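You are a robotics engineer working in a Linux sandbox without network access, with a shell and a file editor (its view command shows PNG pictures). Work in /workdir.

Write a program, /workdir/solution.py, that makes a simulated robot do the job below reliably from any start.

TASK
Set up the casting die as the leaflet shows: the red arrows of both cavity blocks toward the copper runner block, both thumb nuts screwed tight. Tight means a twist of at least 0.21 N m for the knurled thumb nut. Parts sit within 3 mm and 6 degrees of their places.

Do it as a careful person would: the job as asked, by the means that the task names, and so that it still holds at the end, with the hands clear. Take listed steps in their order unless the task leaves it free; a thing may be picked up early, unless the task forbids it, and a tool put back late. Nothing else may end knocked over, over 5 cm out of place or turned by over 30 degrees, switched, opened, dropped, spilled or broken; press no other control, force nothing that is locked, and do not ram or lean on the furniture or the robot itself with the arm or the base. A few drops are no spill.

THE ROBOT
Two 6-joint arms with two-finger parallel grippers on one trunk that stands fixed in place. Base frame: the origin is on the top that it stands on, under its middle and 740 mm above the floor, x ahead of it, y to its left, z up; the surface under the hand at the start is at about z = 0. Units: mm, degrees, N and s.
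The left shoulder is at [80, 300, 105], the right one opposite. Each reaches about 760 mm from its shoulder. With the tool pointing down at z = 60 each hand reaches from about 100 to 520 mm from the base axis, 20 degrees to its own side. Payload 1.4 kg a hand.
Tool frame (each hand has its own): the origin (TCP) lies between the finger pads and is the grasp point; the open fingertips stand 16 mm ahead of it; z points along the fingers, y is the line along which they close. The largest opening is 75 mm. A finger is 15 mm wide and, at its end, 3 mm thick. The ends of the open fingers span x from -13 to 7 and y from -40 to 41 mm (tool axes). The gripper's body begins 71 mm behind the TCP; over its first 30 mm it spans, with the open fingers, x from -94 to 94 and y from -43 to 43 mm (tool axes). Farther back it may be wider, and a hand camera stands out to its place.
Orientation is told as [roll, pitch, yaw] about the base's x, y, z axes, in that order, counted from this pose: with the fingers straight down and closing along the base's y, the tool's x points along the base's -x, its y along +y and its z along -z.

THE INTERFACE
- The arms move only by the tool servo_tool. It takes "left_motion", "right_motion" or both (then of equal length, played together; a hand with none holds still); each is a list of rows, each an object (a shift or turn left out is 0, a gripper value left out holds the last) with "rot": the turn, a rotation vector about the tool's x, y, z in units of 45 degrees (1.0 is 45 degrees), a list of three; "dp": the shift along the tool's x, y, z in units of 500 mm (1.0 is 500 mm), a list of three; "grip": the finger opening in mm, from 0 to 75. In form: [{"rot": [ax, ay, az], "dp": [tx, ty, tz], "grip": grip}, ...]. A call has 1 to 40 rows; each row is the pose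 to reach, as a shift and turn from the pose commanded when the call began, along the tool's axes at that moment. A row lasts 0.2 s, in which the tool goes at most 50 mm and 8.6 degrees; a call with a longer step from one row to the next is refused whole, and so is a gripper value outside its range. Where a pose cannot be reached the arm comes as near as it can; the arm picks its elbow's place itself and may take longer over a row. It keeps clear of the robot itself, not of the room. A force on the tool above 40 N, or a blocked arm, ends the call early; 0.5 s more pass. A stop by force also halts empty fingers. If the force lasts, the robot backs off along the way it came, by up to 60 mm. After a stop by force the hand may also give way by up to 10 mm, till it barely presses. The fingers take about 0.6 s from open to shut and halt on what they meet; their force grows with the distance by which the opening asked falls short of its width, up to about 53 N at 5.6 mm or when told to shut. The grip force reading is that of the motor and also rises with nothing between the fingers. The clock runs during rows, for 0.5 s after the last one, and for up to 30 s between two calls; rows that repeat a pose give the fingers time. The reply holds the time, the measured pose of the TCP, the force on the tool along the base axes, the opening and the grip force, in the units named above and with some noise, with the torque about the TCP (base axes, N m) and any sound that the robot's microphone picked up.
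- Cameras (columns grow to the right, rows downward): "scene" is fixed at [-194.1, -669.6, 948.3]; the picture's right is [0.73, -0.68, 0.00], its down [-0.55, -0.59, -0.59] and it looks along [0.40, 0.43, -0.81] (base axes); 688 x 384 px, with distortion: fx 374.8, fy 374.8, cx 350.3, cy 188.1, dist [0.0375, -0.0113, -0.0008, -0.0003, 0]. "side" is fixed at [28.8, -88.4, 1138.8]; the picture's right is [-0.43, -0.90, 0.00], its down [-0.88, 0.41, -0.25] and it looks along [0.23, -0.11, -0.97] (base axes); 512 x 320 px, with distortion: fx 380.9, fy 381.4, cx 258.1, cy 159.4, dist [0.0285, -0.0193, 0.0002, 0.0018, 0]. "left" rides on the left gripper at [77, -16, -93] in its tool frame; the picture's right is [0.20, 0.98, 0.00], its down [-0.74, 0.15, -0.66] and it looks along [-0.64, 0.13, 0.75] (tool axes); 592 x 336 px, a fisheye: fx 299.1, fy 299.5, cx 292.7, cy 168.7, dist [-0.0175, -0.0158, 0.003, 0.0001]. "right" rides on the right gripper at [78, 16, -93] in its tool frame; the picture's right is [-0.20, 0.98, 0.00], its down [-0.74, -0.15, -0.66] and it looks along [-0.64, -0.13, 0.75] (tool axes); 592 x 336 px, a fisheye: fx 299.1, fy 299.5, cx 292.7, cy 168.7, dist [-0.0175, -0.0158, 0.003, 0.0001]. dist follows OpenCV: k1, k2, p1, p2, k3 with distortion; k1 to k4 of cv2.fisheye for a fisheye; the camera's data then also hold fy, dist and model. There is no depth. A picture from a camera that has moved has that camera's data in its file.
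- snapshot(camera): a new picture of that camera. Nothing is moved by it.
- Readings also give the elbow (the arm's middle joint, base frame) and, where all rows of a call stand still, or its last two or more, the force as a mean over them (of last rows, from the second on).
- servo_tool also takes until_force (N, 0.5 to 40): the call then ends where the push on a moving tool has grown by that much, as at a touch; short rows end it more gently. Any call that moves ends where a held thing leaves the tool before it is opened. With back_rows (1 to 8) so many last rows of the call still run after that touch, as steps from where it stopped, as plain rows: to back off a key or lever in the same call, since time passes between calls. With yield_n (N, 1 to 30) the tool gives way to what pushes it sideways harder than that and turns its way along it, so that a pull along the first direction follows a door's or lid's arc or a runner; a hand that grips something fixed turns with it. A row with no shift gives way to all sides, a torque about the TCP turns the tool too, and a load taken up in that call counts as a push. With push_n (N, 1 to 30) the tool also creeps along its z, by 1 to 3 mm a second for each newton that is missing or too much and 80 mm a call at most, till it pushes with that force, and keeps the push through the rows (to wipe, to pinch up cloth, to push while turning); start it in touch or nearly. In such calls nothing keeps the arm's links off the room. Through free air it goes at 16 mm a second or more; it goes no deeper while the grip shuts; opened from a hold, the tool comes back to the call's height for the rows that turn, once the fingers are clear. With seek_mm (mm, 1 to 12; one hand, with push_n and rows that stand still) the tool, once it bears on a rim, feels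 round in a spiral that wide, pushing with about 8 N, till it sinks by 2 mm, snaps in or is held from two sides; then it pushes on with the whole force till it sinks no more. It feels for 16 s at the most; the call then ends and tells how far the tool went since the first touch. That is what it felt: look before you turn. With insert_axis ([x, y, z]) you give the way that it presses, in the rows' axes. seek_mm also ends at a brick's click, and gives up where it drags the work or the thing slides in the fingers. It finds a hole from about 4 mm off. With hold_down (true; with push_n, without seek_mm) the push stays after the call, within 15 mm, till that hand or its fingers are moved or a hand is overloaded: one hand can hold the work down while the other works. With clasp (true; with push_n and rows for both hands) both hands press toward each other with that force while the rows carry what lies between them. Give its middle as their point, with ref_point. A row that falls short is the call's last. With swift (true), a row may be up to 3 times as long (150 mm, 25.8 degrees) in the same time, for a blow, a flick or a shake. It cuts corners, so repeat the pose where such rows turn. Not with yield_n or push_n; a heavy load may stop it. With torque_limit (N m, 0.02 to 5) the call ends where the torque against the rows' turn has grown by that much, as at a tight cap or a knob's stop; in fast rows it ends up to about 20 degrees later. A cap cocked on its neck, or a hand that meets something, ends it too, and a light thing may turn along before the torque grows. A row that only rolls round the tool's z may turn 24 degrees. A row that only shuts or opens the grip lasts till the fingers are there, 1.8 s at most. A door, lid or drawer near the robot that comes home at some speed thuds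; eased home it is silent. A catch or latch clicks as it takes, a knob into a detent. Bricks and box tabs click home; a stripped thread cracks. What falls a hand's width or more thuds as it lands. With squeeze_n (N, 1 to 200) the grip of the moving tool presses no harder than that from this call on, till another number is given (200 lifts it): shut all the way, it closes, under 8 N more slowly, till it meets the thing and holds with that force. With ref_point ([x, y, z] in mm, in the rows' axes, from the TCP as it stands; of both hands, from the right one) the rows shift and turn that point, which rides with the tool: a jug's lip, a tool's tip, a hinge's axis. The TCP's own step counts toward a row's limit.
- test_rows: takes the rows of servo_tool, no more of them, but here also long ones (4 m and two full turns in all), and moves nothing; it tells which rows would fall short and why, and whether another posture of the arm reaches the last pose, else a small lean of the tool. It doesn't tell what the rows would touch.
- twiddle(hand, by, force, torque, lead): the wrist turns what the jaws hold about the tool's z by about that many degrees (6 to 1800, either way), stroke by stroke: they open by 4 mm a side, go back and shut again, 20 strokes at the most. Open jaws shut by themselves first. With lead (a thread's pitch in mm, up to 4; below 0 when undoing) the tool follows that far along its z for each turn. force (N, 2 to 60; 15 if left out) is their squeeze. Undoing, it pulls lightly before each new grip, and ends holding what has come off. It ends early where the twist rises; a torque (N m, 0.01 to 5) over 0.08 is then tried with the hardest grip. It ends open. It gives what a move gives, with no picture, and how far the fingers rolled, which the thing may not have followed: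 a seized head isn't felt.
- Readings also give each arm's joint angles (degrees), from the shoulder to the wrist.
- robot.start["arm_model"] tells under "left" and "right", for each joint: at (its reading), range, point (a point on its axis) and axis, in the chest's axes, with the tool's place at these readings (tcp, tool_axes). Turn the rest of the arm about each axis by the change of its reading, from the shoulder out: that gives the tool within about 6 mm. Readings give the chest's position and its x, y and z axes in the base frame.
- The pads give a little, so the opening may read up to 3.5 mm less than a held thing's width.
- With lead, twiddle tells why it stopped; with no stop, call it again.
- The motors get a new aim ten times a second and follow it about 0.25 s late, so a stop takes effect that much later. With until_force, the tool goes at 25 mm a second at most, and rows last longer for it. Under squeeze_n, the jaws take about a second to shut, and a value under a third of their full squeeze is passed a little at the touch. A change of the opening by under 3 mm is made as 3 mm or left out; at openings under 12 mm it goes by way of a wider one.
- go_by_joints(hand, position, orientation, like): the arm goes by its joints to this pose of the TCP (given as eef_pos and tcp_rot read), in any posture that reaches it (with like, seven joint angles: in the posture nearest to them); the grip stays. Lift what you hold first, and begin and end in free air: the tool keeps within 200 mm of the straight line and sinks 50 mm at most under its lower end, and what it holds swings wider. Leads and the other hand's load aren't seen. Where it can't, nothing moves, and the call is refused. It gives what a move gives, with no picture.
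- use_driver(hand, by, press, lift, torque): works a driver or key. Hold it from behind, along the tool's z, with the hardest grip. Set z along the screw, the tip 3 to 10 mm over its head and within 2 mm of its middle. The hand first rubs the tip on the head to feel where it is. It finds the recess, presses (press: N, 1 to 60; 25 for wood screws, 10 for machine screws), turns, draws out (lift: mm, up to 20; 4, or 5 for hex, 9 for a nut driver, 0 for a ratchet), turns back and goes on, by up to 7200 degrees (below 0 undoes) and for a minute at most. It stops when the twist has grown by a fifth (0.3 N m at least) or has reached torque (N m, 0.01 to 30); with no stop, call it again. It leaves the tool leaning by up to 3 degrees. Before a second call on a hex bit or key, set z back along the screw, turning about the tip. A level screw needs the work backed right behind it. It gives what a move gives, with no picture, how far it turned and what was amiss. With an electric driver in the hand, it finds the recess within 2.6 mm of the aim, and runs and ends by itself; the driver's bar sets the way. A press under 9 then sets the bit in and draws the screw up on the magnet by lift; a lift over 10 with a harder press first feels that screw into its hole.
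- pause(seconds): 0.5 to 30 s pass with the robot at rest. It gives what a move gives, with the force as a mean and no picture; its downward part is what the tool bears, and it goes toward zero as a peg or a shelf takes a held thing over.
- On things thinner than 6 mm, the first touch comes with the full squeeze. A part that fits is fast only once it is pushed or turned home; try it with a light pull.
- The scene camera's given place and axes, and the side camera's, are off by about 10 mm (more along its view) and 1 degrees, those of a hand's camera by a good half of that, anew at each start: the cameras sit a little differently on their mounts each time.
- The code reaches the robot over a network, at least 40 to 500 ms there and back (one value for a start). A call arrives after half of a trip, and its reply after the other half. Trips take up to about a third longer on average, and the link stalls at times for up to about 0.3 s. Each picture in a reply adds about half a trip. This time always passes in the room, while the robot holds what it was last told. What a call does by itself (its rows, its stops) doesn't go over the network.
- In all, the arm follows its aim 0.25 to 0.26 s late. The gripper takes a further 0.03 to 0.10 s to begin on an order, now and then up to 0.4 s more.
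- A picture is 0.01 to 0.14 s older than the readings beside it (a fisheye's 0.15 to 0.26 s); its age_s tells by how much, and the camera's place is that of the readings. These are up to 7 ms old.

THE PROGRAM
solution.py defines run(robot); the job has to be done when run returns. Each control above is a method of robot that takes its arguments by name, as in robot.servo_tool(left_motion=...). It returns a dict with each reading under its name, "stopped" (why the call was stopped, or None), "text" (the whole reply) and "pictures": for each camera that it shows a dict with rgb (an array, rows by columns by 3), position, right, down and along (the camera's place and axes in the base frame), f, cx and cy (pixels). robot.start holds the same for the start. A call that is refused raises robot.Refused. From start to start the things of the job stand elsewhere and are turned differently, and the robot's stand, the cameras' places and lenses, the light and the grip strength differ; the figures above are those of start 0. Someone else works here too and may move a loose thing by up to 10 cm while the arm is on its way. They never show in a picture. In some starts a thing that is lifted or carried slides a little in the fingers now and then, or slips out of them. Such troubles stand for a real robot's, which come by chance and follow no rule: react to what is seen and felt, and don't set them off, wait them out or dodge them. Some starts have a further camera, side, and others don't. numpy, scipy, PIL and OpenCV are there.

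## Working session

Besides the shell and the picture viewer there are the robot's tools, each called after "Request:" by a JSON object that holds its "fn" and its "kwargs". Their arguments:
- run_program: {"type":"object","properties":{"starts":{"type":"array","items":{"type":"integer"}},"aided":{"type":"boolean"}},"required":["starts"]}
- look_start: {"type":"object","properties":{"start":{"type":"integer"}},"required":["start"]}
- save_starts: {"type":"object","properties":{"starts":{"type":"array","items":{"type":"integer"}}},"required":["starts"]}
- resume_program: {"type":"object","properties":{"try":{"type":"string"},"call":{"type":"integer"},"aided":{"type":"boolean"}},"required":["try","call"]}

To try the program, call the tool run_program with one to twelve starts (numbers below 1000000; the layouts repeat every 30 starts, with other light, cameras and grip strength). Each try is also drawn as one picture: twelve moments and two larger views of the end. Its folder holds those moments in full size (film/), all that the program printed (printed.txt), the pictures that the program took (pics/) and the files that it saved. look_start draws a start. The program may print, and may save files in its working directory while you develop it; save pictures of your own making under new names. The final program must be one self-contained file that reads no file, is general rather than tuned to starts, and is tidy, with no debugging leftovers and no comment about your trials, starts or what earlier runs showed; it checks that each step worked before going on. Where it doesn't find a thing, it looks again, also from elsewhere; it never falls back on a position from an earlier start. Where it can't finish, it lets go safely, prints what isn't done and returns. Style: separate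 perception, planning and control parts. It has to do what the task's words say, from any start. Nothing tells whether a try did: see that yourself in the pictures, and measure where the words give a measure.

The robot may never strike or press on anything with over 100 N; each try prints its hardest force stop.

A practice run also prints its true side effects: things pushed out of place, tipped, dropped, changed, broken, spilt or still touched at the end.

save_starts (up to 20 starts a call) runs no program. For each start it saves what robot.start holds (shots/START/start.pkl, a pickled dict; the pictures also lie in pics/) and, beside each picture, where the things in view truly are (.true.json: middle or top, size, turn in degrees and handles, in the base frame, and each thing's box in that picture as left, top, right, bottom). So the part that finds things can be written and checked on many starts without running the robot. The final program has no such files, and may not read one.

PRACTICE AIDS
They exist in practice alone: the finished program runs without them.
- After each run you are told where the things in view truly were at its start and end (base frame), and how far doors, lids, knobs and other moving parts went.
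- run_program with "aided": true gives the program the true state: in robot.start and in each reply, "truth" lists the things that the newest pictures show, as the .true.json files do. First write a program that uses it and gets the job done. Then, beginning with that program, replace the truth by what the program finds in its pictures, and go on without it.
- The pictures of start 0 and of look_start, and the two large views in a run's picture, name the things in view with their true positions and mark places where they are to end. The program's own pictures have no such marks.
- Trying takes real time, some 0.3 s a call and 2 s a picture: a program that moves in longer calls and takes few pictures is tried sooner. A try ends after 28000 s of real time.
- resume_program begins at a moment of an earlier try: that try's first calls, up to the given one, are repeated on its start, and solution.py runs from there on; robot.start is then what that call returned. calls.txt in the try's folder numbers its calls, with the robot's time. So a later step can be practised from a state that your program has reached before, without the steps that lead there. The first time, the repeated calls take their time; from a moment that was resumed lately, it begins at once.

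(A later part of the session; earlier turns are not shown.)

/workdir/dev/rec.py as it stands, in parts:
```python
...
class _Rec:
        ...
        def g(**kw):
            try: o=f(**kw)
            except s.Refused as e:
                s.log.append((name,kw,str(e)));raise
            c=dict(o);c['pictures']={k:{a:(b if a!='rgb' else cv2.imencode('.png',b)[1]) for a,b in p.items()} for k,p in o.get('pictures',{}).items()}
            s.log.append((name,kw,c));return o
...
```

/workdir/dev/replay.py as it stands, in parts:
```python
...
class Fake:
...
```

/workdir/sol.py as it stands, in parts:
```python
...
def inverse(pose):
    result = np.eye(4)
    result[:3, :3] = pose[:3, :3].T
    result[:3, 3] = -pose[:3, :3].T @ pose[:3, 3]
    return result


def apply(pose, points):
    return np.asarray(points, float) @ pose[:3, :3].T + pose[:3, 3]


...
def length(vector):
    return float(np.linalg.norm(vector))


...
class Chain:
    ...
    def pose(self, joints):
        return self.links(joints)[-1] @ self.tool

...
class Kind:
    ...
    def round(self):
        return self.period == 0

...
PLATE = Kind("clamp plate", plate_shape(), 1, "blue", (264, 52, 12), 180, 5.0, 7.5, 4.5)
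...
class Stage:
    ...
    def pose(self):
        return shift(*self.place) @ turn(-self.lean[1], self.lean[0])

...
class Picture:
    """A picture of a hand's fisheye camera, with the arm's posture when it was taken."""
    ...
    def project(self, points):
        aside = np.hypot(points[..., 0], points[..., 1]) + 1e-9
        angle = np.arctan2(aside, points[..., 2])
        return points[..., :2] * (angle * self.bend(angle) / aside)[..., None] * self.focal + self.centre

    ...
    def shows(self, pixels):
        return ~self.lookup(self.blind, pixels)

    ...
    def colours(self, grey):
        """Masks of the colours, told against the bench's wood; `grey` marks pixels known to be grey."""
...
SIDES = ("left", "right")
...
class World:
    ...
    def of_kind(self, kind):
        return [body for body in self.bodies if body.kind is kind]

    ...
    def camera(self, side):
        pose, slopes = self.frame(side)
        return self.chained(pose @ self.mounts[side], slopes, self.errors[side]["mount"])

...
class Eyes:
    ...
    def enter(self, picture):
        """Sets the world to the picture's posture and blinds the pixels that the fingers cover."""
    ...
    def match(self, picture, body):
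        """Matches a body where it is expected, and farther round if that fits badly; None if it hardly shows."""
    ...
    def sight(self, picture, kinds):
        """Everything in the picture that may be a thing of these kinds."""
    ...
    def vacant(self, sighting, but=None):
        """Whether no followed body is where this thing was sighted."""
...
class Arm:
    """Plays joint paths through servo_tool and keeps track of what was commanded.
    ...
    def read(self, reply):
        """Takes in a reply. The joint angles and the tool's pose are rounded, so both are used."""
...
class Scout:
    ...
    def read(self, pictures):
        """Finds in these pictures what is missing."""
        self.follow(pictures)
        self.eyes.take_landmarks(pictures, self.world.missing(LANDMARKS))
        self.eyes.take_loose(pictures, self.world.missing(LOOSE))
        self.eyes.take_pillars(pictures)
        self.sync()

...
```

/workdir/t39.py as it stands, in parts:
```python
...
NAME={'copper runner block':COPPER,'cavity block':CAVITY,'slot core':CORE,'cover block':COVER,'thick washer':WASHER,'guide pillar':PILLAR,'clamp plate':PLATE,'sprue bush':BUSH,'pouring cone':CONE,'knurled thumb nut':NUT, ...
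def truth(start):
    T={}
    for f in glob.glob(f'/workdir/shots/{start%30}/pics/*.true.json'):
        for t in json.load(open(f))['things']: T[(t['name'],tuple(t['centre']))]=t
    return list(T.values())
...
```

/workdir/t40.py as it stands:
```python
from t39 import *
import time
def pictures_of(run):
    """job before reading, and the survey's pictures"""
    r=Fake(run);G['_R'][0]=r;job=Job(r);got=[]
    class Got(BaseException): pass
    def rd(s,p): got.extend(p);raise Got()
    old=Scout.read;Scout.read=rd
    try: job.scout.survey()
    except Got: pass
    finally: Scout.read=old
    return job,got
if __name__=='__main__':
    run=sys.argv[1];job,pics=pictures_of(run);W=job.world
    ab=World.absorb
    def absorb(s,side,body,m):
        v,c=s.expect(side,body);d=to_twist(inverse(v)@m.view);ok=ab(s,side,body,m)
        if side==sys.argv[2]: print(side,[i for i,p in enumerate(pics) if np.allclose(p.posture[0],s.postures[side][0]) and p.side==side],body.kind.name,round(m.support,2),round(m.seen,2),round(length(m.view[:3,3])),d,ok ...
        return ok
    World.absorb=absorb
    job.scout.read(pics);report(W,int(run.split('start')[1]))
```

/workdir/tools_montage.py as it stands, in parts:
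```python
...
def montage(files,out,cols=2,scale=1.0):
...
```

Request:
{"fn": "run_program", "kwargs": {"starts": [30,31,32,33,34,35,36,37,38,39,40,41]}}

```text
start 30: the program ran to its end; ended at 261 s after 113 calls; force stops 0; side effects: none; picture: runs/034_start30/film.png
truly, at the start (base frame, mm): copper runner block middle [453.0, 148.0, 19.0], turned -128.0 degrees; cavity block middle [116.0, 35.0, 10.0], turned -134.0 degrees; slot core middle [176.0, -165.0, 10.0], turned 108.0 degrees; cover block middle [289.0, 75.0, 6.0], turned -130.0 degrees; thick washer middle [132.0, 109.0, 6.0], turned -5.0 degrees; cavity block middle [335.0, -363.0, 10.0], turned -98.0 degrees; slot core middle [179.0, -675.0, 10.0], turned 140.0 degrees; cover block middle [181.0, -315.0, 6.0], turned -87.0 degrees; thick washer middle [227.0, -579.0, 6.0], turned 31.0 degrees; guide pillar middle [125.0, -462.0, 35.0], turned -89.0 degrees; guide pillar middle [174.0, -462.0, 35.0], turned -89.0 degrees; clamp plate middle [435.0, -146.0, 6.0], turned -87.0 degrees; sprue bush middle [484.0, -377.0, 12.0], turned -4.0 degrees; pouring cone middle [387.0, -278.0, 18.0], turned 3.0 degrees; knurled thumb nut middle [122.0, -53.0, 7.0], turned 122.0 degrees; knurled thumb nut middle [293.0, -552.0, 7.0], turned -122.0 degrees
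truly, at the end (base frame, mm): copper runner block middle [453.0, 148.0, 19.0], turned -128.0 degrees; cavity block middle [116.0, 35.0, 10.0], turned -134.0 degrees; slot core middle [176.0, -165.0, 10.0], turned 108.0 degrees; cover block middle [289.0, 75.0, 6.0], turned -130.0 degrees; thick washer middle [132.0, 109.0, 6.0], turned -5.0 degrees; cavity block middle [335.0, -363.0, 10.0], turned -98.0 degrees; slot core middle [179.0, -675.0, 10.0], turned 140.0 degrees; cover block middle [181.0, -315.0, 6.0], turned -87.0 degrees; thick washer middle [227.0, -579.0, 6.0], turned 31.0 degrees; guide pillar middle [125.0, -462.0, 35.0], turned -89.0 degrees; guide pillar middle [174.0, -462.0, 35.0], turned -89.0 degrees; clamp plate middle [435.0, -146.0, 6.0], turned -87.0 degrees; sprue bush middle [484.0, -377.0, 12.0], turned -4.0 degrees; pouring cone middle [387.0, -278.0, 18.0], turned 3.0 degrees; knurled thumb nut middle [122.0, -53.0, 7.0], turned 122.0 degrees; knurled thumb nut middle [293.0, -552.0, 7.0], turned -122.0 degrees
survey calls 77 missing []
cop:lp0c10s3R cov:rp20c15s5(8s)
cpu 88 calls 113

start 31: the program ran to its end; ended at 245 s after 89 calls; force stops 0; side effects: none; picture: runs/034_start31/film.png
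truly, at the start (base frame, mm): copper runner block middle [484.0, 273.0, 19.0], turned 47.0 degrees; cavity block middle [136.0, 31.0, 10.0], turned 99.0 degrees; slot core middle [241.0, 356.0, 10.0], turned -88.0 degrees; cover block middle [133.0, -86.0, 6.0], turned -136.0 degrees; thick washer middle [289.0, 301.0, 6.0], turned 78.0 degrees; cavity block middle [274.0, -348.0, 10.0], turned -77.0 degrees; slot core middle [454.0, -184.0, 10.0], turned -73.0 degrees; cover block middle [152.0, -213.0, 6.0], turned 54.0 degrees; thick washer middle [378.0, -294.0, 6.0], turned -66.0 degrees; guide pillar middle [265.0, -440.0, 35.0], turned -114.0 degrees; guide pillar middle [311.0, -460.0, 35.0], turned -114.0 degrees; clamp plate middle [422.0, 65.0, 6.0], turned 81.0 degrees; sprue bush middle [367.0, -144.0, 12.0], turned 50.0 degrees; pouring cone middle [451.0, -330.0, 18.0], turned 121.0 degrees; knurled thumb nut middle [191.0, 121.0, 7.0], turned -100.0 degrees; knurled thumb nut middle [151.0, -487.0, 7.0], turned 11.0 degrees
truly, at the end (base frame, mm): copper runner block middle [484.0, 273.0, 19.0], turned 47.0 degrees; cavity block middle [136.0, 31.0, 10.0], turned 99.0 degrees; slot core middle [241.0, 356.0, 10.0], turned -88.0 degrees; cover block middle [133.0, -86.0, 6.0], turned -136.0 degrees; thick washer middle [289.0, 301.0, 6.0], turned 78.0 degrees; cavity block middle [274.0, -348.0, 10.0], turned -77.0 degrees; slot core middle [454.0, -184.0, 10.0], turned -73.0 degrees; cover block middle [152.0, -213.0, 6.0], turned 54.0 degrees; thick washer middle [378.0, -294.0, 6.0], turned -66.0 degrees; guide pillar middle [265.0, -440.0, 35.0], turned -114.0 degrees; guide pillar middle [311.0, -460.0, 35.0], turned -114.0 degrees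; clamp plate middle [422.0, 65.0, 6.0], turned 81.0 degrees; sprue bush middle [367.0, -144.0, 12.0], turned 50.0 degrees; pouring cone middle [451.0, -330.0, 18.0], turned 121.0 degrees; knurled thumb nut middle [191.0, 121.0, 7.0], turned -100.0 degrees; knurled thumb nut middle [151.0, -487.0, 7.0], turned 11.0 degrees
survey calls 77 missing []

cpu 84 calls 89

start 32: the program ran to its end; ended at 243 s after 108 calls; force stops 0; side effects: none; picture: runs/034_start32/film.png
truly, at the start (base frame, mm): copper runner block middle [504.0, 234.0, 19.0], turned 27.0 degrees; cavity block middle [284.0, 311.0, 10.0], turned -145.0 degrees; slot core middle [273.0, 43.0, 10.0], turned -86.0 degrees; cover block middle [94.0, -143.0, 6.0], turned -32.0 degrees; thick washer middle [227.0, 155.0, 6.0], turned 12.0 degrees; cavity block middle [322.0, -389.0, 10.0], turned -95.0 degrees; slot core middle [473.0, -343.0, 10.0], turned 92.0 degrees; cover block middle [435.0, -472.0, 6.0], turned -61.0 degrees; thick washer middle [370.0, -167.0, 6.0], turned -124.0 degrees; guide pillar middle [165.0, -594.0, 35.0], turned -64.0 degrees; guide pillar middle [210.0, -572.0, 35.0], turned -64.0 degrees; clamp plate middle [460.0, -124.0, 6.0], turned -90.0 degrees; sprue bush middle [494.0, -445.0, 12.0], turned -123.0 degrees; pouring cone middle [163.0, -428.0, 18.0], turned 131.0 degrees; knurled thumb nut middle [377.0, 128.0, 7.0], turned -141.0 degrees; knurled thumb nut middle [207.0, -213.0, 7.0], turned 171.0 degrees
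truly, at the end (base frame, mm): copper runner block middle [504.0, 234.0, 19.0], turned 27.0 degrees; cavity block middle [284.0, 311.0, 10.0], turned -145.0 degrees; slot core middle [273.0, 43.0, 10.0], turned -86.0 degrees; cover block middle [94.0, -143.0, 6.0], turned -32.0 degrees; thick washer middle [227.0, 155.0, 6.0], turned 12.0 degrees; cavity block middle [322.0, -389.0, 10.0], turned -95.0 degrees; slot core middle [473.0, -343.0, 10.0], turned 92.0 degrees; cover block middle [435.0, -472.0, 6.0], turned -61.0 degrees; thick washer middle [370.0, -167.0, 6.0], turned -124.0 degrees; guide pillar middle [165.0, -594.0, 35.0], turned -64.0 degrees; guide pillar middle [210.0, -572.0, 35.0], turned -64.0 degrees; clamp plate middle [460.0, -124.0, 6.0], turned -90.0 degrees; sprue bush middle [494.0, -445.0, 12.0], turned -123.0 degrees; pouring cone middle [163.0, -428.0, 18.0], turned 131.0 degrees; knurled thumb nut middle [377.0, 128.0, 7.0], turned -141.0 degrees; knurled thumb nut middle [207.0, -213.0, 7.0], turned 171.0 degrees
survey calls 71 missing []
cop:lp10c11s3R cav:lp0c12s2R cov:rp37c18s6(8s) nut:lp0c13s3R
cpu 99 calls 108

start 33: the program ran to its end; ended at 248 s after 98 calls; force stops 0; side effects: none; picture: runs/034_start33/film.png
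truly, at the start (base frame, mm): copper runner block middle [229.0, 85.0, 19.0], turned -97.0 degrees; cavity block middle [334.0, 72.0, 10.0], turned -138.0 degrees; slot core middle [530.0, 162.0, 10.0], turned -121.0 degrees; cover block middle [92.0, -125.0, 6.0], turned 41.0 degrees; thick washer middle [416.0, 24.0, 6.0], turned -97.0 degrees; cavity block middle [250.0, -441.0, 10.0], turned 172.0 degrees; slot core middle [251.0, -697.0, 10.0], turned -87.0 degrees; cover block middle [183.0, -237.0, 6.0], turned -110.0 degrees; thick washer middle [328.0, -406.0, 6.0], turned 5.0 degrees; guide pillar middle [128.0, -566.0, 35.0], turned -107.0 degrees; guide pillar middle [175.0, -581.0, 35.0], turned -107.0 degrees; clamp plate middle [464.0, -191.0, 6.0], turned -88.0 degrees; sprue bush middle [230.0, -653.0, 14.0], turned -17.0 degrees; pouring cone middle [189.0, -538.0, 19.0], turned 144.0 degrees; knurled thumb nut middle [198.0, 7.0, 7.0], turned 73.0 degrees; knurled thumb nut middle [368.0, -544.0, 7.0], turned 139.0 degrees
truly, at the end (base frame, mm): copper runner block middle [229.0, 85.0, 19.0], turned -97.0 degrees; cavity block middle [334.0, 72.0, 10.0], turned -138.0 degrees; slot core middle [530.0, 162.0, 10.0], turned -121.0 degrees; cover block middle [92.0, -125.0, 6.0], turned 41.0 degrees; thick washer middle [416.0, 24.0, 6.0], turned -97.0 degrees; cavity block middle [250.0, -441.0, 10.0], turned 172.0 degrees; slot core middle [251.0, -697.0, 10.0], turned -87.0 degrees; cover block middle [183.0, -237.0, 6.0], turned -110.0 degrees; thick washer middle [328.0, -406.0, 6.0], turned 5.0 degrees; guide pillar middle [128.0, -566.0, 35.0], turned -107.0 degrees; guide pillar middle [175.0, -581.0, 35.0], turned -107.0 degrees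; clamp plate middle [464.0, -191.0, 6.0], turned -88.0 degrees; sprue bush middle [230.0, -653.0, 14.0], turned -17.0 degrees; pouring cone middle [189.0, -538.0, 19.0], turned 144.0 degrees; knurled thumb nut middle [198.0, 7.0, 7.0], turned 73.0 degrees; knurled thumb nut middle [368.0, -544.0, 7.0], turned 139.0 degrees
survey calls 80 missing []
cor:rp0c16s8 cor:lp20c17s4R bus:rp90c22s7R bus:rp46c12s5R
cpu 87 calls 98

start 34: the program ran to its end; ended at 408 s after 168 calls; force stops 0; side effects: none; picture: runs/034_start34/film.png
truly, at the start (base frame, mm): copper runner block middle [188.0, 178.0, 19.0], turned -38.0 degrees; cavity block middle [324.0, 128.0, 10.0], turned 73.0 degrees; slot core middle [190.0, -60.0, 10.0], turned 144.0 degrees; cover block middle [242.0, 32.0, 6.0], turned -173.0 degrees; thick washer middle [166.0, 41.0, 6.0], turned 162.0 degrees; cavity block middle [393.0, -682.0, 10.0], turned 142.0 degrees; slot core middle [110.0, -154.0, 10.0], turned 140.0 degrees; cover block middle [143.0, -434.0, 6.0], turned -133.0 degrees; thick washer middle [111.0, -558.0, 6.0], turned 93.0 degrees; guide pillar middle [232.0, -567.0, 35.0], turned -91.0 degrees; guide pillar middle [282.0, -567.0, 35.0], turned -91.0 degrees; clamp plate middle [436.0, -173.0, 6.0], turned -88.0 degrees; sprue bush middle [395.0, -518.0, 12.0], turned 0.0 degrees; pouring cone middle [464.0, -279.0, 30.0], turned -109.0 degrees; knurled thumb nut middle [365.0, -199.0, 7.0], turned 173.0 degrees; knurled thumb nut middle [427.0, -403.0, 7.0], turned -70.0 degrees
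truly, at the end (base frame, mm): copper runner block middle [188.0, 178.0, 19.0], turned -38.0 degrees; cavity block middle [324.0, 128.0, 10.0], turned 73.0 degrees; slot core middle [190.0, -60.0, 10.0], turned 144.0 degrees; cover block middle [242.0, 32.0, 6.0], turned -173.0 degrees; thick washer middle [166.0, 41.0, 6.0], turned 162.0 degrees; cavity block middle [393.0, -682.0, 10.0], turned 142.0 degrees; slot core middle [110.0, -154.0, 10.0], turned 140.0 degrees; cover block middle [143.0, -434.0, 6.0], turned -133.0 degrees; thick washer middle [111.0, -558.0, 6.0], turned 93.0 degrees; guide pillar middle [232.0, -567.0, 35.0], turned -91.0 degrees; guide pillar middle [282.0, -567.0, 35.0], turned -91.0 degrees; clamp plate middle [436.0, -173.0, 6.0], turned -88.0 degrees; sprue bush middle [395.0, -518.0, 12.0], turned 0.0 degrees; pouring cone middle [464.0, -279.0, 30.0], turned -109.0 degrees; knurled thumb nut middle [365.0, -199.0, 7.0], turned 173.0 degrees; knurled thumb nut middle [427.0, -403.0, 7.0], turned -70.0 degrees
survey calls 149 missing ['pouring cone']
cor:rp10c14s8
cpu 89 calls 168

start 35: the program ran to its end; ended at 219 s after 92 calls; force stops 0; side effects: none; picture: runs/034_start35/film.png
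truly, at the start (base frame, mm): copper runner block middle [428.0, 117.0, 19.0], turned 116.0 degrees; cavity block middle [179.0, 68.0, 10.0], turned 162.0 degrees; slot core middle [159.0, -185.0, 10.0], turned 132.0 degrees; cover block middle [125.0, -95.0, 6.0], turned -10.0 degrees; thick washer middle [381.0, 4.0, 6.0], turned 153.0 degrees; cavity block middle [345.0, -487.0, 10.0], turned -38.0 degrees; slot core middle [430.0, -505.0, 10.0], turned 73.0 degrees; cover block middle [215.0, -773.0, 6.0], turned -61.0 degrees; thick washer middle [144.0, -387.0, 6.0], turned 106.0 degrees; guide pillar middle [245.0, -665.0, 35.0], turned -90.0 degrees; guide pillar middle [295.0, -665.0, 35.0], turned -90.0 degrees; clamp plate middle [413.0, -231.0, 6.0], turned -84.0 degrees; sprue bush middle [392.0, -739.0, 12.0], turned 68.0 degrees; pouring cone middle [143.0, -579.0, 18.0], turned -57.0 degrees; knurled thumb nut middle [251.0, -69.0, 7.0], turned -111.0 degrees; knurled thumb nut middle [124.0, -505.0, 7.0], turned -23.0 degrees
truly, at the end (base frame, mm): copper runner block middle [428.0, 117.0, 19.0], turned 116.0 degrees; cavity block middle [179.0, 68.0, 10.0], turned 162.0 degrees; slot core middle [159.0, -185.0, 10.0], turned 132.0 degrees; cover block middle [125.0, -95.0, 6.0], turned -10.0 degrees; thick washer middle [381.0, 4.0, 6.0], turned 153.0 degrees; cavity block middle [345.0, -487.0, 10.0], turned -38.0 degrees; slot core middle [430.0, -505.0, 10.0], turned 73.0 degrees; cover block middle [215.0, -773.0, 6.0], turned -61.0 degrees; thick washer middle [144.0, -387.0, 6.0], turned 106.0 degrees; guide pillar middle [245.0, -665.0, 35.0], turned -90.0 degrees; guide pillar middle [295.0, -665.0, 35.0], turned -90.0 degrees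; clamp plate middle [413.0, -231.0, 6.0], turned -84.0 degrees; sprue bush middle [392.0, -739.0, 12.0], turned 68.0 degrees; pouring cone middle [143.0, -579.0, 18.0], turned -57.0 degrees; knurled thumb nut middle [251.0, -69.0, 7.0], turned -111.0 degrees; knurled thumb nut middle [124.0, -505.0, 7.0], turned -23.0 degrees
survey calls 75 missing []
cop:lp0c10s2R bus:rp30c13s8(6s) was:rp30c9s6(8s)
cpu 80 calls 92

start 36: the program ran to its end; ended at 284 s after 91 calls; force stops 0; side effects: none; picture: runs/034_start36/film.png
truly, at the start (base frame, mm): copper runner block middle [344.0, 334.0, 19.0], turned -2.0 degrees; cavity block middle [143.0, 120.0, 10.0], turned 85.0 degrees; slot core middle [547.0, 302.0, 10.0], turned 1.0 degrees; cover block middle [186.0, 244.0, 6.0], turned 108.0 degrees; thick washer middle [325.0, 449.0, 6.0], turned -119.0 degrees; cavity block middle [437.0, -224.0, 10.0], turned -39.0 degrees; slot core middle [185.0, -40.0, 10.0], turned -36.0 degrees; cover block middle [261.0, -173.0, 6.0], turned -28.0 degrees; thick washer middle [354.0, -217.0, 6.0], turned 162.0 degrees; guide pillar middle [222.0, -409.0, 35.0], turned -86.0 degrees; guide pillar middle [272.0, -405.0, 35.0], turned -86.0 degrees; clamp plate middle [428.0, 95.0, 6.0], turned -107.0 degrees; sprue bush middle [503.0, -334.0, 12.0], turned -23.0 degrees; pouring cone middle [404.0, -26.0, 30.0], turned -164.0 degrees; knurled thumb nut middle [408.0, 282.0, 7.0], turned 128.0 degrees; knurled thumb nut middle [155.0, -228.0, 7.0], turned -177.0 degrees
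truly, at the end (base frame, mm): copper runner block middle [344.0, 334.0, 19.0], turned -2.0 degrees; cavity block middle [143.0, 120.0, 10.0], turned 85.0 degrees; slot core middle [547.0, 302.0, 10.0], turned 1.0 degrees; cover block middle [186.0, 244.0, 6.0], turned 108.0 degrees; thick washer middle [325.0, 449.0, 6.0], turned -119.0 degrees; cavity block middle [437.0, -224.0, 10.0], turned -39.0 degrees; slot core middle [185.0, -40.0, 10.0], turned -36.0 degrees; cover block middle [261.0, -173.0, 6.0], turned -28.0 degrees; thick washer middle [354.0, -217.0, 6.0], turned 162.0 degrees; guide pillar middle [222.0, -409.0, 35.0], turned -86.0 degrees; guide pillar middle [272.0, -405.0, 35.0], turned -86.0 degrees; clamp plate middle [428.0, 95.0, 6.0], turned -107.0 degrees; sprue bush middle [503.0, -334.0, 12.0], turned -23.0 degrees; pouring cone middle [404.0, -26.0, 30.0], turned -164.0 degrees; knurled thumb nut middle [408.0, 282.0, 7.0], turned 128.0 degrees; knurled thumb nut middle [155.0, -228.0, 7.0], turned -177.0 degrees
survey calls 78 missing []
cav:lp0c13s3R pil:rp37c10s6 con:lp0c7s2R
cpu 89 calls 91

start 37: the program ran to its end; ended at 315 s after 102 calls; force stops 0; side effects: none; picture: runs/034_start37/film.png
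truly, at the start (base frame, mm): copper runner block middle [466.0, 620.0, 19.0], turned -101.0 degrees; cavity block middle [235.0, 670.0, 10.0], turned 12.0 degrees; slot core middle [143.0, 542.0, 10.0], turned 34.0 degrees; cover block middle [384.0, 433.0, 6.0], turned -11.0 degrees; thick washer middle [122.0, 399.0, 6.0], turned 163.0 degrees; cavity block middle [349.0, 41.0, 10.0], turned -178.0 degrees; slot core middle [102.0, 102.0, 10.0], turned -88.0 degrees; cover block middle [377.0, -216.0, 6.0], turned -135.0 degrees; thick washer middle [144.0, -257.0, 6.0], turned 21.0 degrees; guide pillar middle [232.0, -35.0, 35.0], turned -89.0 degrees; guide pillar middle [282.0, -35.0, 35.0], turned -89.0 degrees; clamp plate middle [412.0, 250.0, 6.0], turned -97.0 degrees; sprue bush middle [458.0, -85.0, 12.0], turned 95.0 degrees; pouring cone middle [145.0, -146.0, 18.0], turned 76.0 degrees; knurled thumb nut middle [349.0, 589.0, 7.0], turned 85.0 degrees; knurled thumb nut middle [212.0, -105.0, 7.0], turned -151.0 degrees
truly, at the end (base frame, mm): copper runner block middle [466.0, 620.0, 19.0], turned -101.0 degrees; cavity block middle [235.0, 670.0, 10.0], turned 12.0 degrees; slot core middle [143.0, 542.0, 10.0], turned 34.0 degrees; cover block middle [384.0, 433.0, 6.0], turned -11.0 degrees; thick washer middle [122.0, 399.0, 6.0], turned 163.0 degrees; cavity block middle [349.0, 41.0, 10.0], turned -178.0 degrees; slot core middle [102.0, 102.0, 10.0], turned -88.0 degrees; cover block middle [377.0, -216.0, 6.0], turned -135.0 degrees; thick washer middle [144.0, -257.0, 6.0], turned 21.0 degrees; guide pillar middle [232.0, -35.0, 35.0], turned -89.0 degrees; guide pillar middle [282.0, -35.0, 35.0], turned -89.0 degrees; clamp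 plate middle [412.0, 250.0, 6.0], turned -97.0 degrees; sprue bush middle [458.0, -85.0, 12.0], turned 95.0 degrees; pouring cone middle [145.0, -146.0, 18.0], turned 76.0 degrees; knurled thumb nut middle [349.0, 589.0, 7.0], turned 85.0 degrees; knurled thumb nut middle [212.0, -105.0, 7.0], turned -151.0 degrees
survey calls 74 missing []
cov:rp0c13s3R bus:lp37c13s8(9s) was:lp37c9s6(17s) was:rp37c18s5R(47s)
cpu 139 calls 102

start 38: the program ran to its end; ended at 236 s after 99 calls; force stops 0; side effects: none; picture: runs/034_start38/film.png
truly, at the start (base frame, mm): copper runner block middle [216.0, 659.0, 19.0], turned 43.0 degrees; cavity block middle [132.0, 441.0, 10.0], turned -85.0 degrees; slot core middle [332.0, 409.0, 10.0], turned 35.0 degrees; cover block middle [395.0, 591.0, 6.0], turned -127.0 degrees; thick washer middle [181.0, 169.0, 6.0], turned 0.0 degrees; cavity block middle [207.0, -254.0, 10.0], turned 48.0 degrees; slot core middle [360.0, 42.0, 10.0], turned -143.0 degrees; cover block middle [269.0, 44.0, 6.0], turned -50.0 degrees; thick washer middle [481.0, -251.0, 6.0], turned -38.0 degrees; guide pillar middle [148.0, -69.0, 35.0], turned -115.0 degrees; guide pillar middle [193.0, -90.0, 35.0], turned -115.0 degrees; clamp plate middle [454.0, 304.0, 6.0], turned -86.0 degrees; sprue bush middle [421.0, 203.0, 12.0], turned 86.0 degrees; pouring cone middle [125.0, -4.0, 18.0], turned -128.0 degrees; knurled thumb nut middle [229.0, 443.0, 7.0], turned 143.0 degrees; knurled thumb nut middle [408.0, -108.0, 7.0], turned 111.0 degrees
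truly, at the end (base frame, mm): copper runner block middle [216.0, 659.0, 19.0], turned 43.0 degrees; cavity block middle [132.0, 441.0, 10.0], turned -85.0 degrees; slot core middle [332.0, 409.0, 10.0], turned 35.0 degrees; cover block middle [395.0, 591.0, 6.0], turned -127.0 degrees; thick washer middle [181.0, 169.0, 6.0], turned 0.0 degrees; cavity block middle [207.0, -254.0, 10.0], turned 48.0 degrees; slot core middle [360.0, 42.0, 10.0], turned -143.0 degrees; cover block middle [269.0, 44.0, 6.0], turned -50.0 degrees; thick washer middle [481.0, -251.0, 6.0], turned -38.0 degrees; guide pillar middle [148.0, -69.0, 35.0], turned -115.0 degrees; guide pillar middle [193.0, -90.0, 35.0], turned -115.0 degrees; clamp plate middle [454.0, 304.0, 6.0], turned -86.0 degrees; sprue bush middle [421.0, 203.0, 12.0], turned 86.0 degrees; pouring cone middle [125.0, -4.0, 18.0], turned -128.0 degrees; knurled thumb nut middle [229.0, 443.0, 7.0], turned 143.0 degrees; knurled thumb nut middle [408.0, -108.0, 7.0], turned 111.0 degrees
survey calls 74 missing []
cav:rp30c15s4R bus:lp46c8s4R was:rp30c13s8(7s) nut:rp0c12s3R
cpu 101 calls 99

start 39: the program ran to its end; ended at 263 s after 91 calls; force stops 0; side effects: none; picture: runs/034_start39/film.png
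truly, at the start (base frame, mm): copper runner block middle [519.0, 413.0, 19.0], turned 158.0 degrees; cavity block middle [174.0, 228.0, 10.0], turned -89.0 degrees; slot core middle [489.0, 278.0, 10.0], turned 91.0 degrees; cover block middle [221.0, 425.0, 6.0], turned 151.0 degrees; thick washer middle [123.0, 385.0, 6.0], turned -154.0 degrees; cavity block middle [163.0, 39.0, 10.0], turned -162.0 degrees; slot core middle [189.0, -365.0, 10.0], turned 3.0 degrees; cover block middle [522.0, -138.0, 6.0], turned -109.0 degrees; thick washer middle [153.0, -108.0, 6.0], turned -167.0 degrees; guide pillar middle [245.0, -265.0, 35.0], turned -90.0 degrees; guide pillar middle [295.0, -265.0, 35.0], turned -90.0 degrees; clamp plate middle [410.0, 206.0, 6.0], turned -80.0 degrees; sprue bush middle [476.0, -257.0, 12.0], turned 155.0 degrees; pouring cone middle [304.0, -159.0, 18.0], turned 110.0 degrees; knurled thumb nut middle [348.0, 447.0, 7.0], turned 152.0 degrees; knurled thumb nut middle [62.0, -95.0, 7.0], turned -35.0 degrees
truly, at the end (base frame, mm): copper runner block middle [519.0, 413.0, 19.0], turned 158.0 degrees; cavity block middle [174.0, 228.0, 10.0], turned -89.0 degrees; slot core middle [489.0, 278.0, 10.0], turned 91.0 degrees; cover block middle [221.0, 425.0, 6.0], turned 151.0 degrees; thick washer middle [123.0, 385.0, 6.0], turned -154.0 degrees; cavity block middle [163.0, 39.0, 10.0], turned -162.0 degrees; slot core middle [189.0, -365.0, 10.0], turned 3.0 degrees; cover block middle [522.0, -138.0, 6.0], turned -109.0 degrees; guide pillar middle [245.0, -265.0, 35.0], turned -90.0 degrees; guide pillar middle [295.0, -265.0, 35.0], turned -90.0 degrees; clamp plate middle [410.0, 206.0, 6.0], turned -80.0 degrees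; sprue bush middle [476.0, -257.0, 12.0], turned 155.0 degrees; pouring cone middle [304.0, -159.0, 18.0], turned 110.0 degrees; knurled thumb nut middle [348.0, 447.0, 7.0], turned 152.0 degrees; knurled thumb nut middle [62.0, -95.0, 7.0], turned -35.0 degrees; wooden pin stand middle [330.0, -265.0, 11.0], turned -90.0 degrees
survey calls 73 missing []
pil:lp42c11s5 bus:rp0c13s2R(11s) con:lp30c8s4 was:lp30c10s6
cpu 105 calls 91

start 40: the program ran to its end; ended at 446 s after 174 calls; force stops 0; side effects: none; picture: runs/034_start40/film.png
truly, at the start (base frame, mm): copper runner block middle [296.0, 239.0, 19.0], turned 153.0 degrees; cavity block middle [145.0, 23.0, 10.0], turned 178.0 degrees; slot core middle [1.0, 225.0, 10.0], turned -59.0 degrees; cover block middle [349.0, 131.0, 6.0], turned 3.0 degrees; thick washer middle [215.0, 11.0, 6.0], turned -87.0 degrees; cavity block middle [369.0, -429.0, 10.0], turned 135.0 degrees; slot core middle [384.0, -300.0, 10.0], turned 82.0 degrees; cover block middle [8.0, -112.0, 6.0], turned 19.0 degrees; thick washer middle [28.0, -499.0, 6.0], turned 48.0 degrees; guide pillar middle [157.0, -630.0, 35.0], turned -76.0 degrees; guide pillar middle [206.0, -619.0, 35.0], turned -76.0 degrees; clamp plate middle [326.0, -88.0, 6.0], turned -90.0 degrees; sprue bush middle [258.0, -649.0, 12.0], turned 149.0 degrees; pouring cone middle [250.0, -441.0, 18.0], turned 82.0 degrees; knurled thumb nut middle [-63.0, -52.0, 7.0], turned 5.0 degrees; knurled thumb nut middle [310.0, -522.0, 7.0], turned -173.0 degrees
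truly, at the end (base frame, mm): copper runner block middle [296.0, 239.0, 19.0], turned 153.0 degrees; cavity block middle [145.0, 23.0, 10.0], turned 178.0 degrees; slot core middle [1.0, 225.0, 10.0], turned -59.0 degrees; cover block middle [349.0, 131.0, 6.0], turned 3.0 degrees; thick washer middle [215.0, 11.0, 6.0], turned -87.0 degrees; cavity block middle [369.0, -429.0, 10.0], turned 135.0 degrees; slot core middle [384.0, -300.0, 10.0], turned 82.0 degrees; cover block middle [8.0, -112.0, 6.0], turned 19.0 degrees; thick washer middle [28.0, -499.0, 6.0], turned 48.0 degrees; guide pillar middle [157.0, -630.0, 35.0], turned -76.0 degrees; guide pillar middle [206.0, -619.0, 35.0], turned -76.0 degrees; clamp plate middle [326.0, -88.0, 6.0], turned -90.0 degrees; sprue bush middle [258.0, -649.0, 12.0], turned 149.0 degrees; pouring cone middle [250.0, -441.0, 18.0], turned 82.0 degrees; knurled thumb nut middle [-63.0, -52.0, 7.0], turned 5.0 degrees; knurled thumb nut middle [310.0, -522.0, 7.0], turned -173.0 degrees
survey calls 81 missing []
FAIL slot core[array([ -3., 224.])] cov:lp0c20s3R(24s) FAIL thumb nut[array([-68., -53.])]
cpu 240 calls 174

start 41: the program ran to its end; ended at 270 s after 95 calls; force stops 0; side effects: none; picture: runs/034_start41/film.png
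truly, at the start (base frame, mm): copper runner block middle [394.0, 216.0, 19.0], turned -165.0 degrees; cavity block middle [513.0, 321.0, 10.0], turned 63.0 degrees; slot core middle [213.0, 81.0, 10.0], turned 76.0 degrees; cover block middle [298.0, 317.0, 6.0], turned -167.0 degrees; thick washer middle [199.0, 268.0, 6.0], turned -87.0 degrees; cavity block middle [142.0, -114.0, 10.0], turned 67.0 degrees; slot core middle [410.0, -153.0, 10.0], turned 27.0 degrees; cover block middle [134.0, 30.0, 6.0], turned -8.0 degrees; thick washer middle [467.0, -192.0, 6.0], turned 60.0 degrees; guide pillar middle [257.0, -279.0, 35.0], turned -104.0 degrees; guide pillar middle [306.0, -291.0, 35.0], turned -104.0 degrees; clamp plate middle [415.0, 38.0, 6.0], turned -79.0 degrees; sprue bush middle [444.0, -438.0, 12.0], turned -47.0 degrees; pouring cone middle [176.0, -270.0, 18.0], turned 146.0 degrees; knurled thumb nut middle [386.0, 336.0, 7.0], turned 93.0 degrees; knurled thumb nut middle [295.0, -451.0, 7.0], turned -10.0 degrees
truly, at the end (base frame, mm): copper runner block middle [394.0, 216.0, 19.0], turned -165.0 degrees; cavity block middle [513.0, 321.0, 10.0], turned 63.0 degrees; slot core middle [213.0, 81.0, 10.0], turned 76.0 degrees; cover block middle [298.0, 317.0, 6.0], turned -167.0 degrees; thick washer middle [199.0, 268.0, 6.0], turned -87.0 degrees; cavity block middle [142.0, -114.0, 10.0], turned 67.0 degrees; slot core middle [410.0, -153.0, 10.0], turned 27.0 degrees; cover block middle [134.0, 30.0, 6.0], turned -8.0 degrees; thick washer middle [467.0, -192.0, 6.0], turned 60.0 degrees; guide pillar middle [257.0, -279.0, 35.0], turned -104.0 degrees; guide pillar middle [306.0, -291.0, 35.0], turned -104.0 degrees; clamp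 plate middle [415.0, 38.0, 6.0], turned -79.0 degrees; sprue bush middle [444.0, -438.0, 12.0], turned -47.0 degrees; pouring cone middle [176.0, -270.0, 18.0], turned 146.0 degrees; knurled thumb nut middle [386.0, 336.0, 7.0], turned 93.0 degrees; knurled thumb nut middle [295.0, -451.0, 7.0], turned -10.0 degrees
survey calls 80 missing []
pil:rp30c10s6 con:rp30c9s4(15s) was:lp30c9s6(8s)
cpu 104 calls 95
```

```bash
cd /workdir && cat t42.py | head -30; cat t24.py; python3 t39.py 034_start34 s | tail -22
```

```text
from t40 import *
ims=[]
for run in sys.argv[2:]:
    K=NAME[sys.argv[1]]
    job,pics=pictures_of(run);W=job.world;E=job.scout.eyes;job.scout.read(pics);T=truth(int(run.split('start')[1]))
    t=[t for t in T if NAME.get(t['name']) is K][0];print(t)
    off=apply(W.pose(W.of_kind(PLATE)[0]),PLATE.middle)-[t for t in T if t['name']=='clamp plate'][0]['centre']
    c=np.array(t['centre'])+off
    for i,p in enumerate(pics):
        E.enter(p);cam=W.camera(p.side)[0];v=apply(inverse(cam),c);u=p.project(v)
        if v[2]>0 and length(v)<450 and p.shows(u):
            col=p.colours(p.grey);S=[s for s in E.sight(p,[K]) if length(s.middle-c)<40]
            print(run,i,p.side,round(length(v)),[(s.rest,round(s.score,2),round(s.match.support,2),s.middle-c,E.vacant(s)) for s in S])
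            x,y=u.astype(int);sl=np.s_[max(y-50,0):y+50,max(x-50,0):x+50];a=p.rgb[sl][...,::-1].astype(np.uint8);m=np.zeros_like(a);m[col[K.colour][sl]]=255;m[col['blue'][sl]]=(255,0,0);m[col['wood'][sl]]=(0,100,150)
            im=np.zeros((100,200,3),np.uint8);h,w=a.shape[:2];im[:h,:w]=a;im[:h,100:100+w]=m;ims.append(cv2.resize(im,None,fx=2,fy=2,interpolation=cv2.INTER_CUBIC))
montage(ims,'v/g.png',4,1)
from dev.replay import *
ims=[]
for arg in sys.argv[1:]:
    run,n=arg.split(':')[:2];W,E,p,bodies=shot(run,int(n));b=bodies[0];m=E.match(p,b);v,c=W.expect(p.side,b);bl=E.blockers(p,v,b.kind,b)
    print(arg,b.kind.name,m and (round(m.support,2),round(m.seen,2),m.count,to_twist(inverse(v)@m.view),W.make_room_for(p.side,b,m)),np.sqrt(np.diag(c)))
    im=show(p,[(b.kind.shape,v,(0,0,255),bl)]+([(b.kind.shape,m.view,(0,255,0),bl)] if m else []),scale=1 if ':f' in arg else 5,crop=':f' not in arg)
    if ':r' in arg: im=show(p,[(b.kind.shape,v,(0,0,255),bl)],scale=5) if 0 else im
    s=min(1,520/max(im.shape[:2]));ims.append(cv2.resize(im,None,fx=s,fy=s,interpolation=cv2.INTER_AREA))
H=max(len(x) for x in ims);ims=[np.pad(x,((0,H-len(x)),(0,520-x.shape[1]),(0,0))) for x in ims]
montage(ims,'v/f.png',min(3,len(ims)),1)
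left mount [ 2.53  4.72 16.76 -0.19  0.02 -0.14] [1.04 0.53 0.47 0.05 0.37 0.41]
right offset [ 0.43 -0.04  0.2  -1.09  1.02 -0.5 ] [1.3  0.08 0.29 0.19 0.03 0.55]
right base [-0.3  -1.19 -0.95  0.05 -0.98  0.08] [2.27 2.08 1.06 0.03 0.04 1.27]
right mount [-0.11  2.14  1.44  0.46  0.07  0.02] [1.15 0.5  0.54 0.03 0.36 0.41]
  clamp plate [ 437.48 -174.13    6.07] 92 0 [ 1.48 -1.13  0.07]
  bolster [ 286.21 -161.83   10.97] 90 0 None
  pin stand [ 319.25 -568.73   10.86] 0 0 None
  cover block [ 145.48 -435.52    6.04] 47 0 [ 2.48 -1.52  0.04]
  cover block [242.44  29.67   6.05] 7 0 [ 0.44 -2.33  0.05]
  slot core [ 111.12 -156.5     9.54] 140 0 [ 1.12 -2.5  -0.46]
  thumb nut [ 366.46 -200.3     6.99] 0 0 [ 1.46 -1.3  -0.01]
  slot core [190.71 -62.54   9.63] 145 0 [ 0.71 -2.54 -0.37]
  thumb nut [ 428.73 -403.95    7.03] 0 0 [ 1.73 -0.95  0.03]
  copper runner block [187.41 175.83  18.95] 143 0 [-0.59 -2.17 -0.05]
  thick washer [ 113.66 -559.55    5.94] 0 0 [ 2.66 -1.55 -0.06]
  thick washer [166.54  38.4    5.97] 0 0 [ 0.54 -2.6  -0.03]
  cavity block [323.47 126.6    9.91] 73 0 [-0.53 -1.4  -0.09]
  sprue bush [ 396.79 -518.86   11.98] 0 0 [ 1.79 -0.86 -0.02]
  cavity block [ 395.31 -681.28    9.99] 142 0 [ 2.31  0.72 -0.01]
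  guide pillar [ 234.17 -568.22   34.51] 0 0 [ 2.17 -1.22 -0.49]
  guide pillar [ 284.38 -568.38   34.28] 0 0 [ 2.38 -1.38 -0.72]
missing ['pouring cone']
```

```bash
cd /workdir && cat > t46.py <<'E'
from t39 import *
def pics_of(run):
    """pictures of a run with the lag guessed from the last commanded rows"""
    r=Fake(run);arms={s:Arm(r,s) for s in SIDES};out=[];last={s:arms[s].joints for s in SIDES};lag={s:np.zeros(6) for s in SIDES}
    for i,(n,k,o) in enumerate(r.log):
        if isinstance(o,str) or n=='test_rows': continue
        for s in SIDES:
            if f'{s}_eef_pos' in o:
                arms[s].read(o);d=arms[s].joints-last[s]
                if np.abs(d).max()>.5: lag[s]=np.sign(d)*0.1
                last[s]=arms[s].joints
        if n=='snapshot':
            s=k['camera'];p=o['pictures'][s];p=Picture({**p,'rgb':cv2.imdecode(p['rgb'],1)},s,(arms[s].joints.copy(),lag[s]),arms[s].gap);p.n=i+1+r.first;out.append(p)
    return out
if __name__=='__main__':
    ims=[];K=NAME[sys.argv[1]]
    for run in sys.argv[2:]:
        r,job=at(run,'s');W=job.world;E=job.scout.eyes;pics=pics_of(run);T=truth(int(run.split('start')[1]))
        t=[t for t in T if NAME.get(t['name']) is K][0];print(t)
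        off=apply(W.pose(W.of_kind(PLATE)[0]),PLATE.middle)-[t for t in T if t['name']=='clamp plate'][0]['centre']
        c=np.array(t['centre'])+off
        for p in pics:
            E.enter(p);cam=W.camera(p.side)[0];v=apply(inverse(cam),c);u=p.project(v)
            if v[2]>0 and length(v)<400 and p.shows(u):
                col=p.colours(p.grey);S=[s for s in E.sight(p,[K]) if length(s.middle-c)<40]
                print(run,p.n,p.side,round(length(v)),[(s.rest,round(s.score,2),round(s.match.support,2),s.middle-c,E.vacant(s)) for s in S])
                x,y=u.astype(int);sl=np.s_[max(y-50,0):y+50,max(x-50,0):x+50];a=p.rgb[sl][...,::-1].astype(np.uint8);m=np.zeros_like(a);m[col[K.colour][sl]]=255;m[col['blue'][sl]]=(255,0,0);m[col['wood'][sl]]=(0,100,150)
                im=np.zeros((100,200,3),np.uint8);h,w=a.shape[:2];im[:h,:w]=a;im[:h,100:100+w]=m;ims.append(cv2.resize(im,None,fx=2,fy=2,interpolation=cv2.INTER_CUBIC))
    montage(ims,'v/g.png',4,1)
E
python3 t46.py "pouring cone" 034_start34
```

```text
{'name': 'pouring cone', 'centre': [464.0, -279.0, 30.0], 'size': [42.0, 42.0, 36.0], 'yaw': -109.0, 'tilt': 0, 'foot_top_z': [12.0, 48.0]}
034_start34 28 right 340 []
034_start34 30 right 332 []
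034_start34 32 right 326 []
034_start34 38 right 305 []
034_start34 41 right 339 []
034_start34 47 right 301 []
034_start34 68 right 342 [((0, 0), np.float64(0.13), np.float64(0.31), array([ 16.33, -14.5 ,  -0.07]), True), ((59, 0), np.float64(0.14), np.float64(0.28), array([ 23.14, -22.81,  -1.69]), True)]
034_start34 70 right 323 []
034_start34 74 right 259 []
034_start34 76 right 215 []
034_start34 84 right 333 []
034_start34 88 right 295 []
034_start34 90 right 232 []
034_start34 114 right 341 []
034_start34 116 right 334 []
034_start34 118 right 326 []
034_start34 125 right 301 []
```

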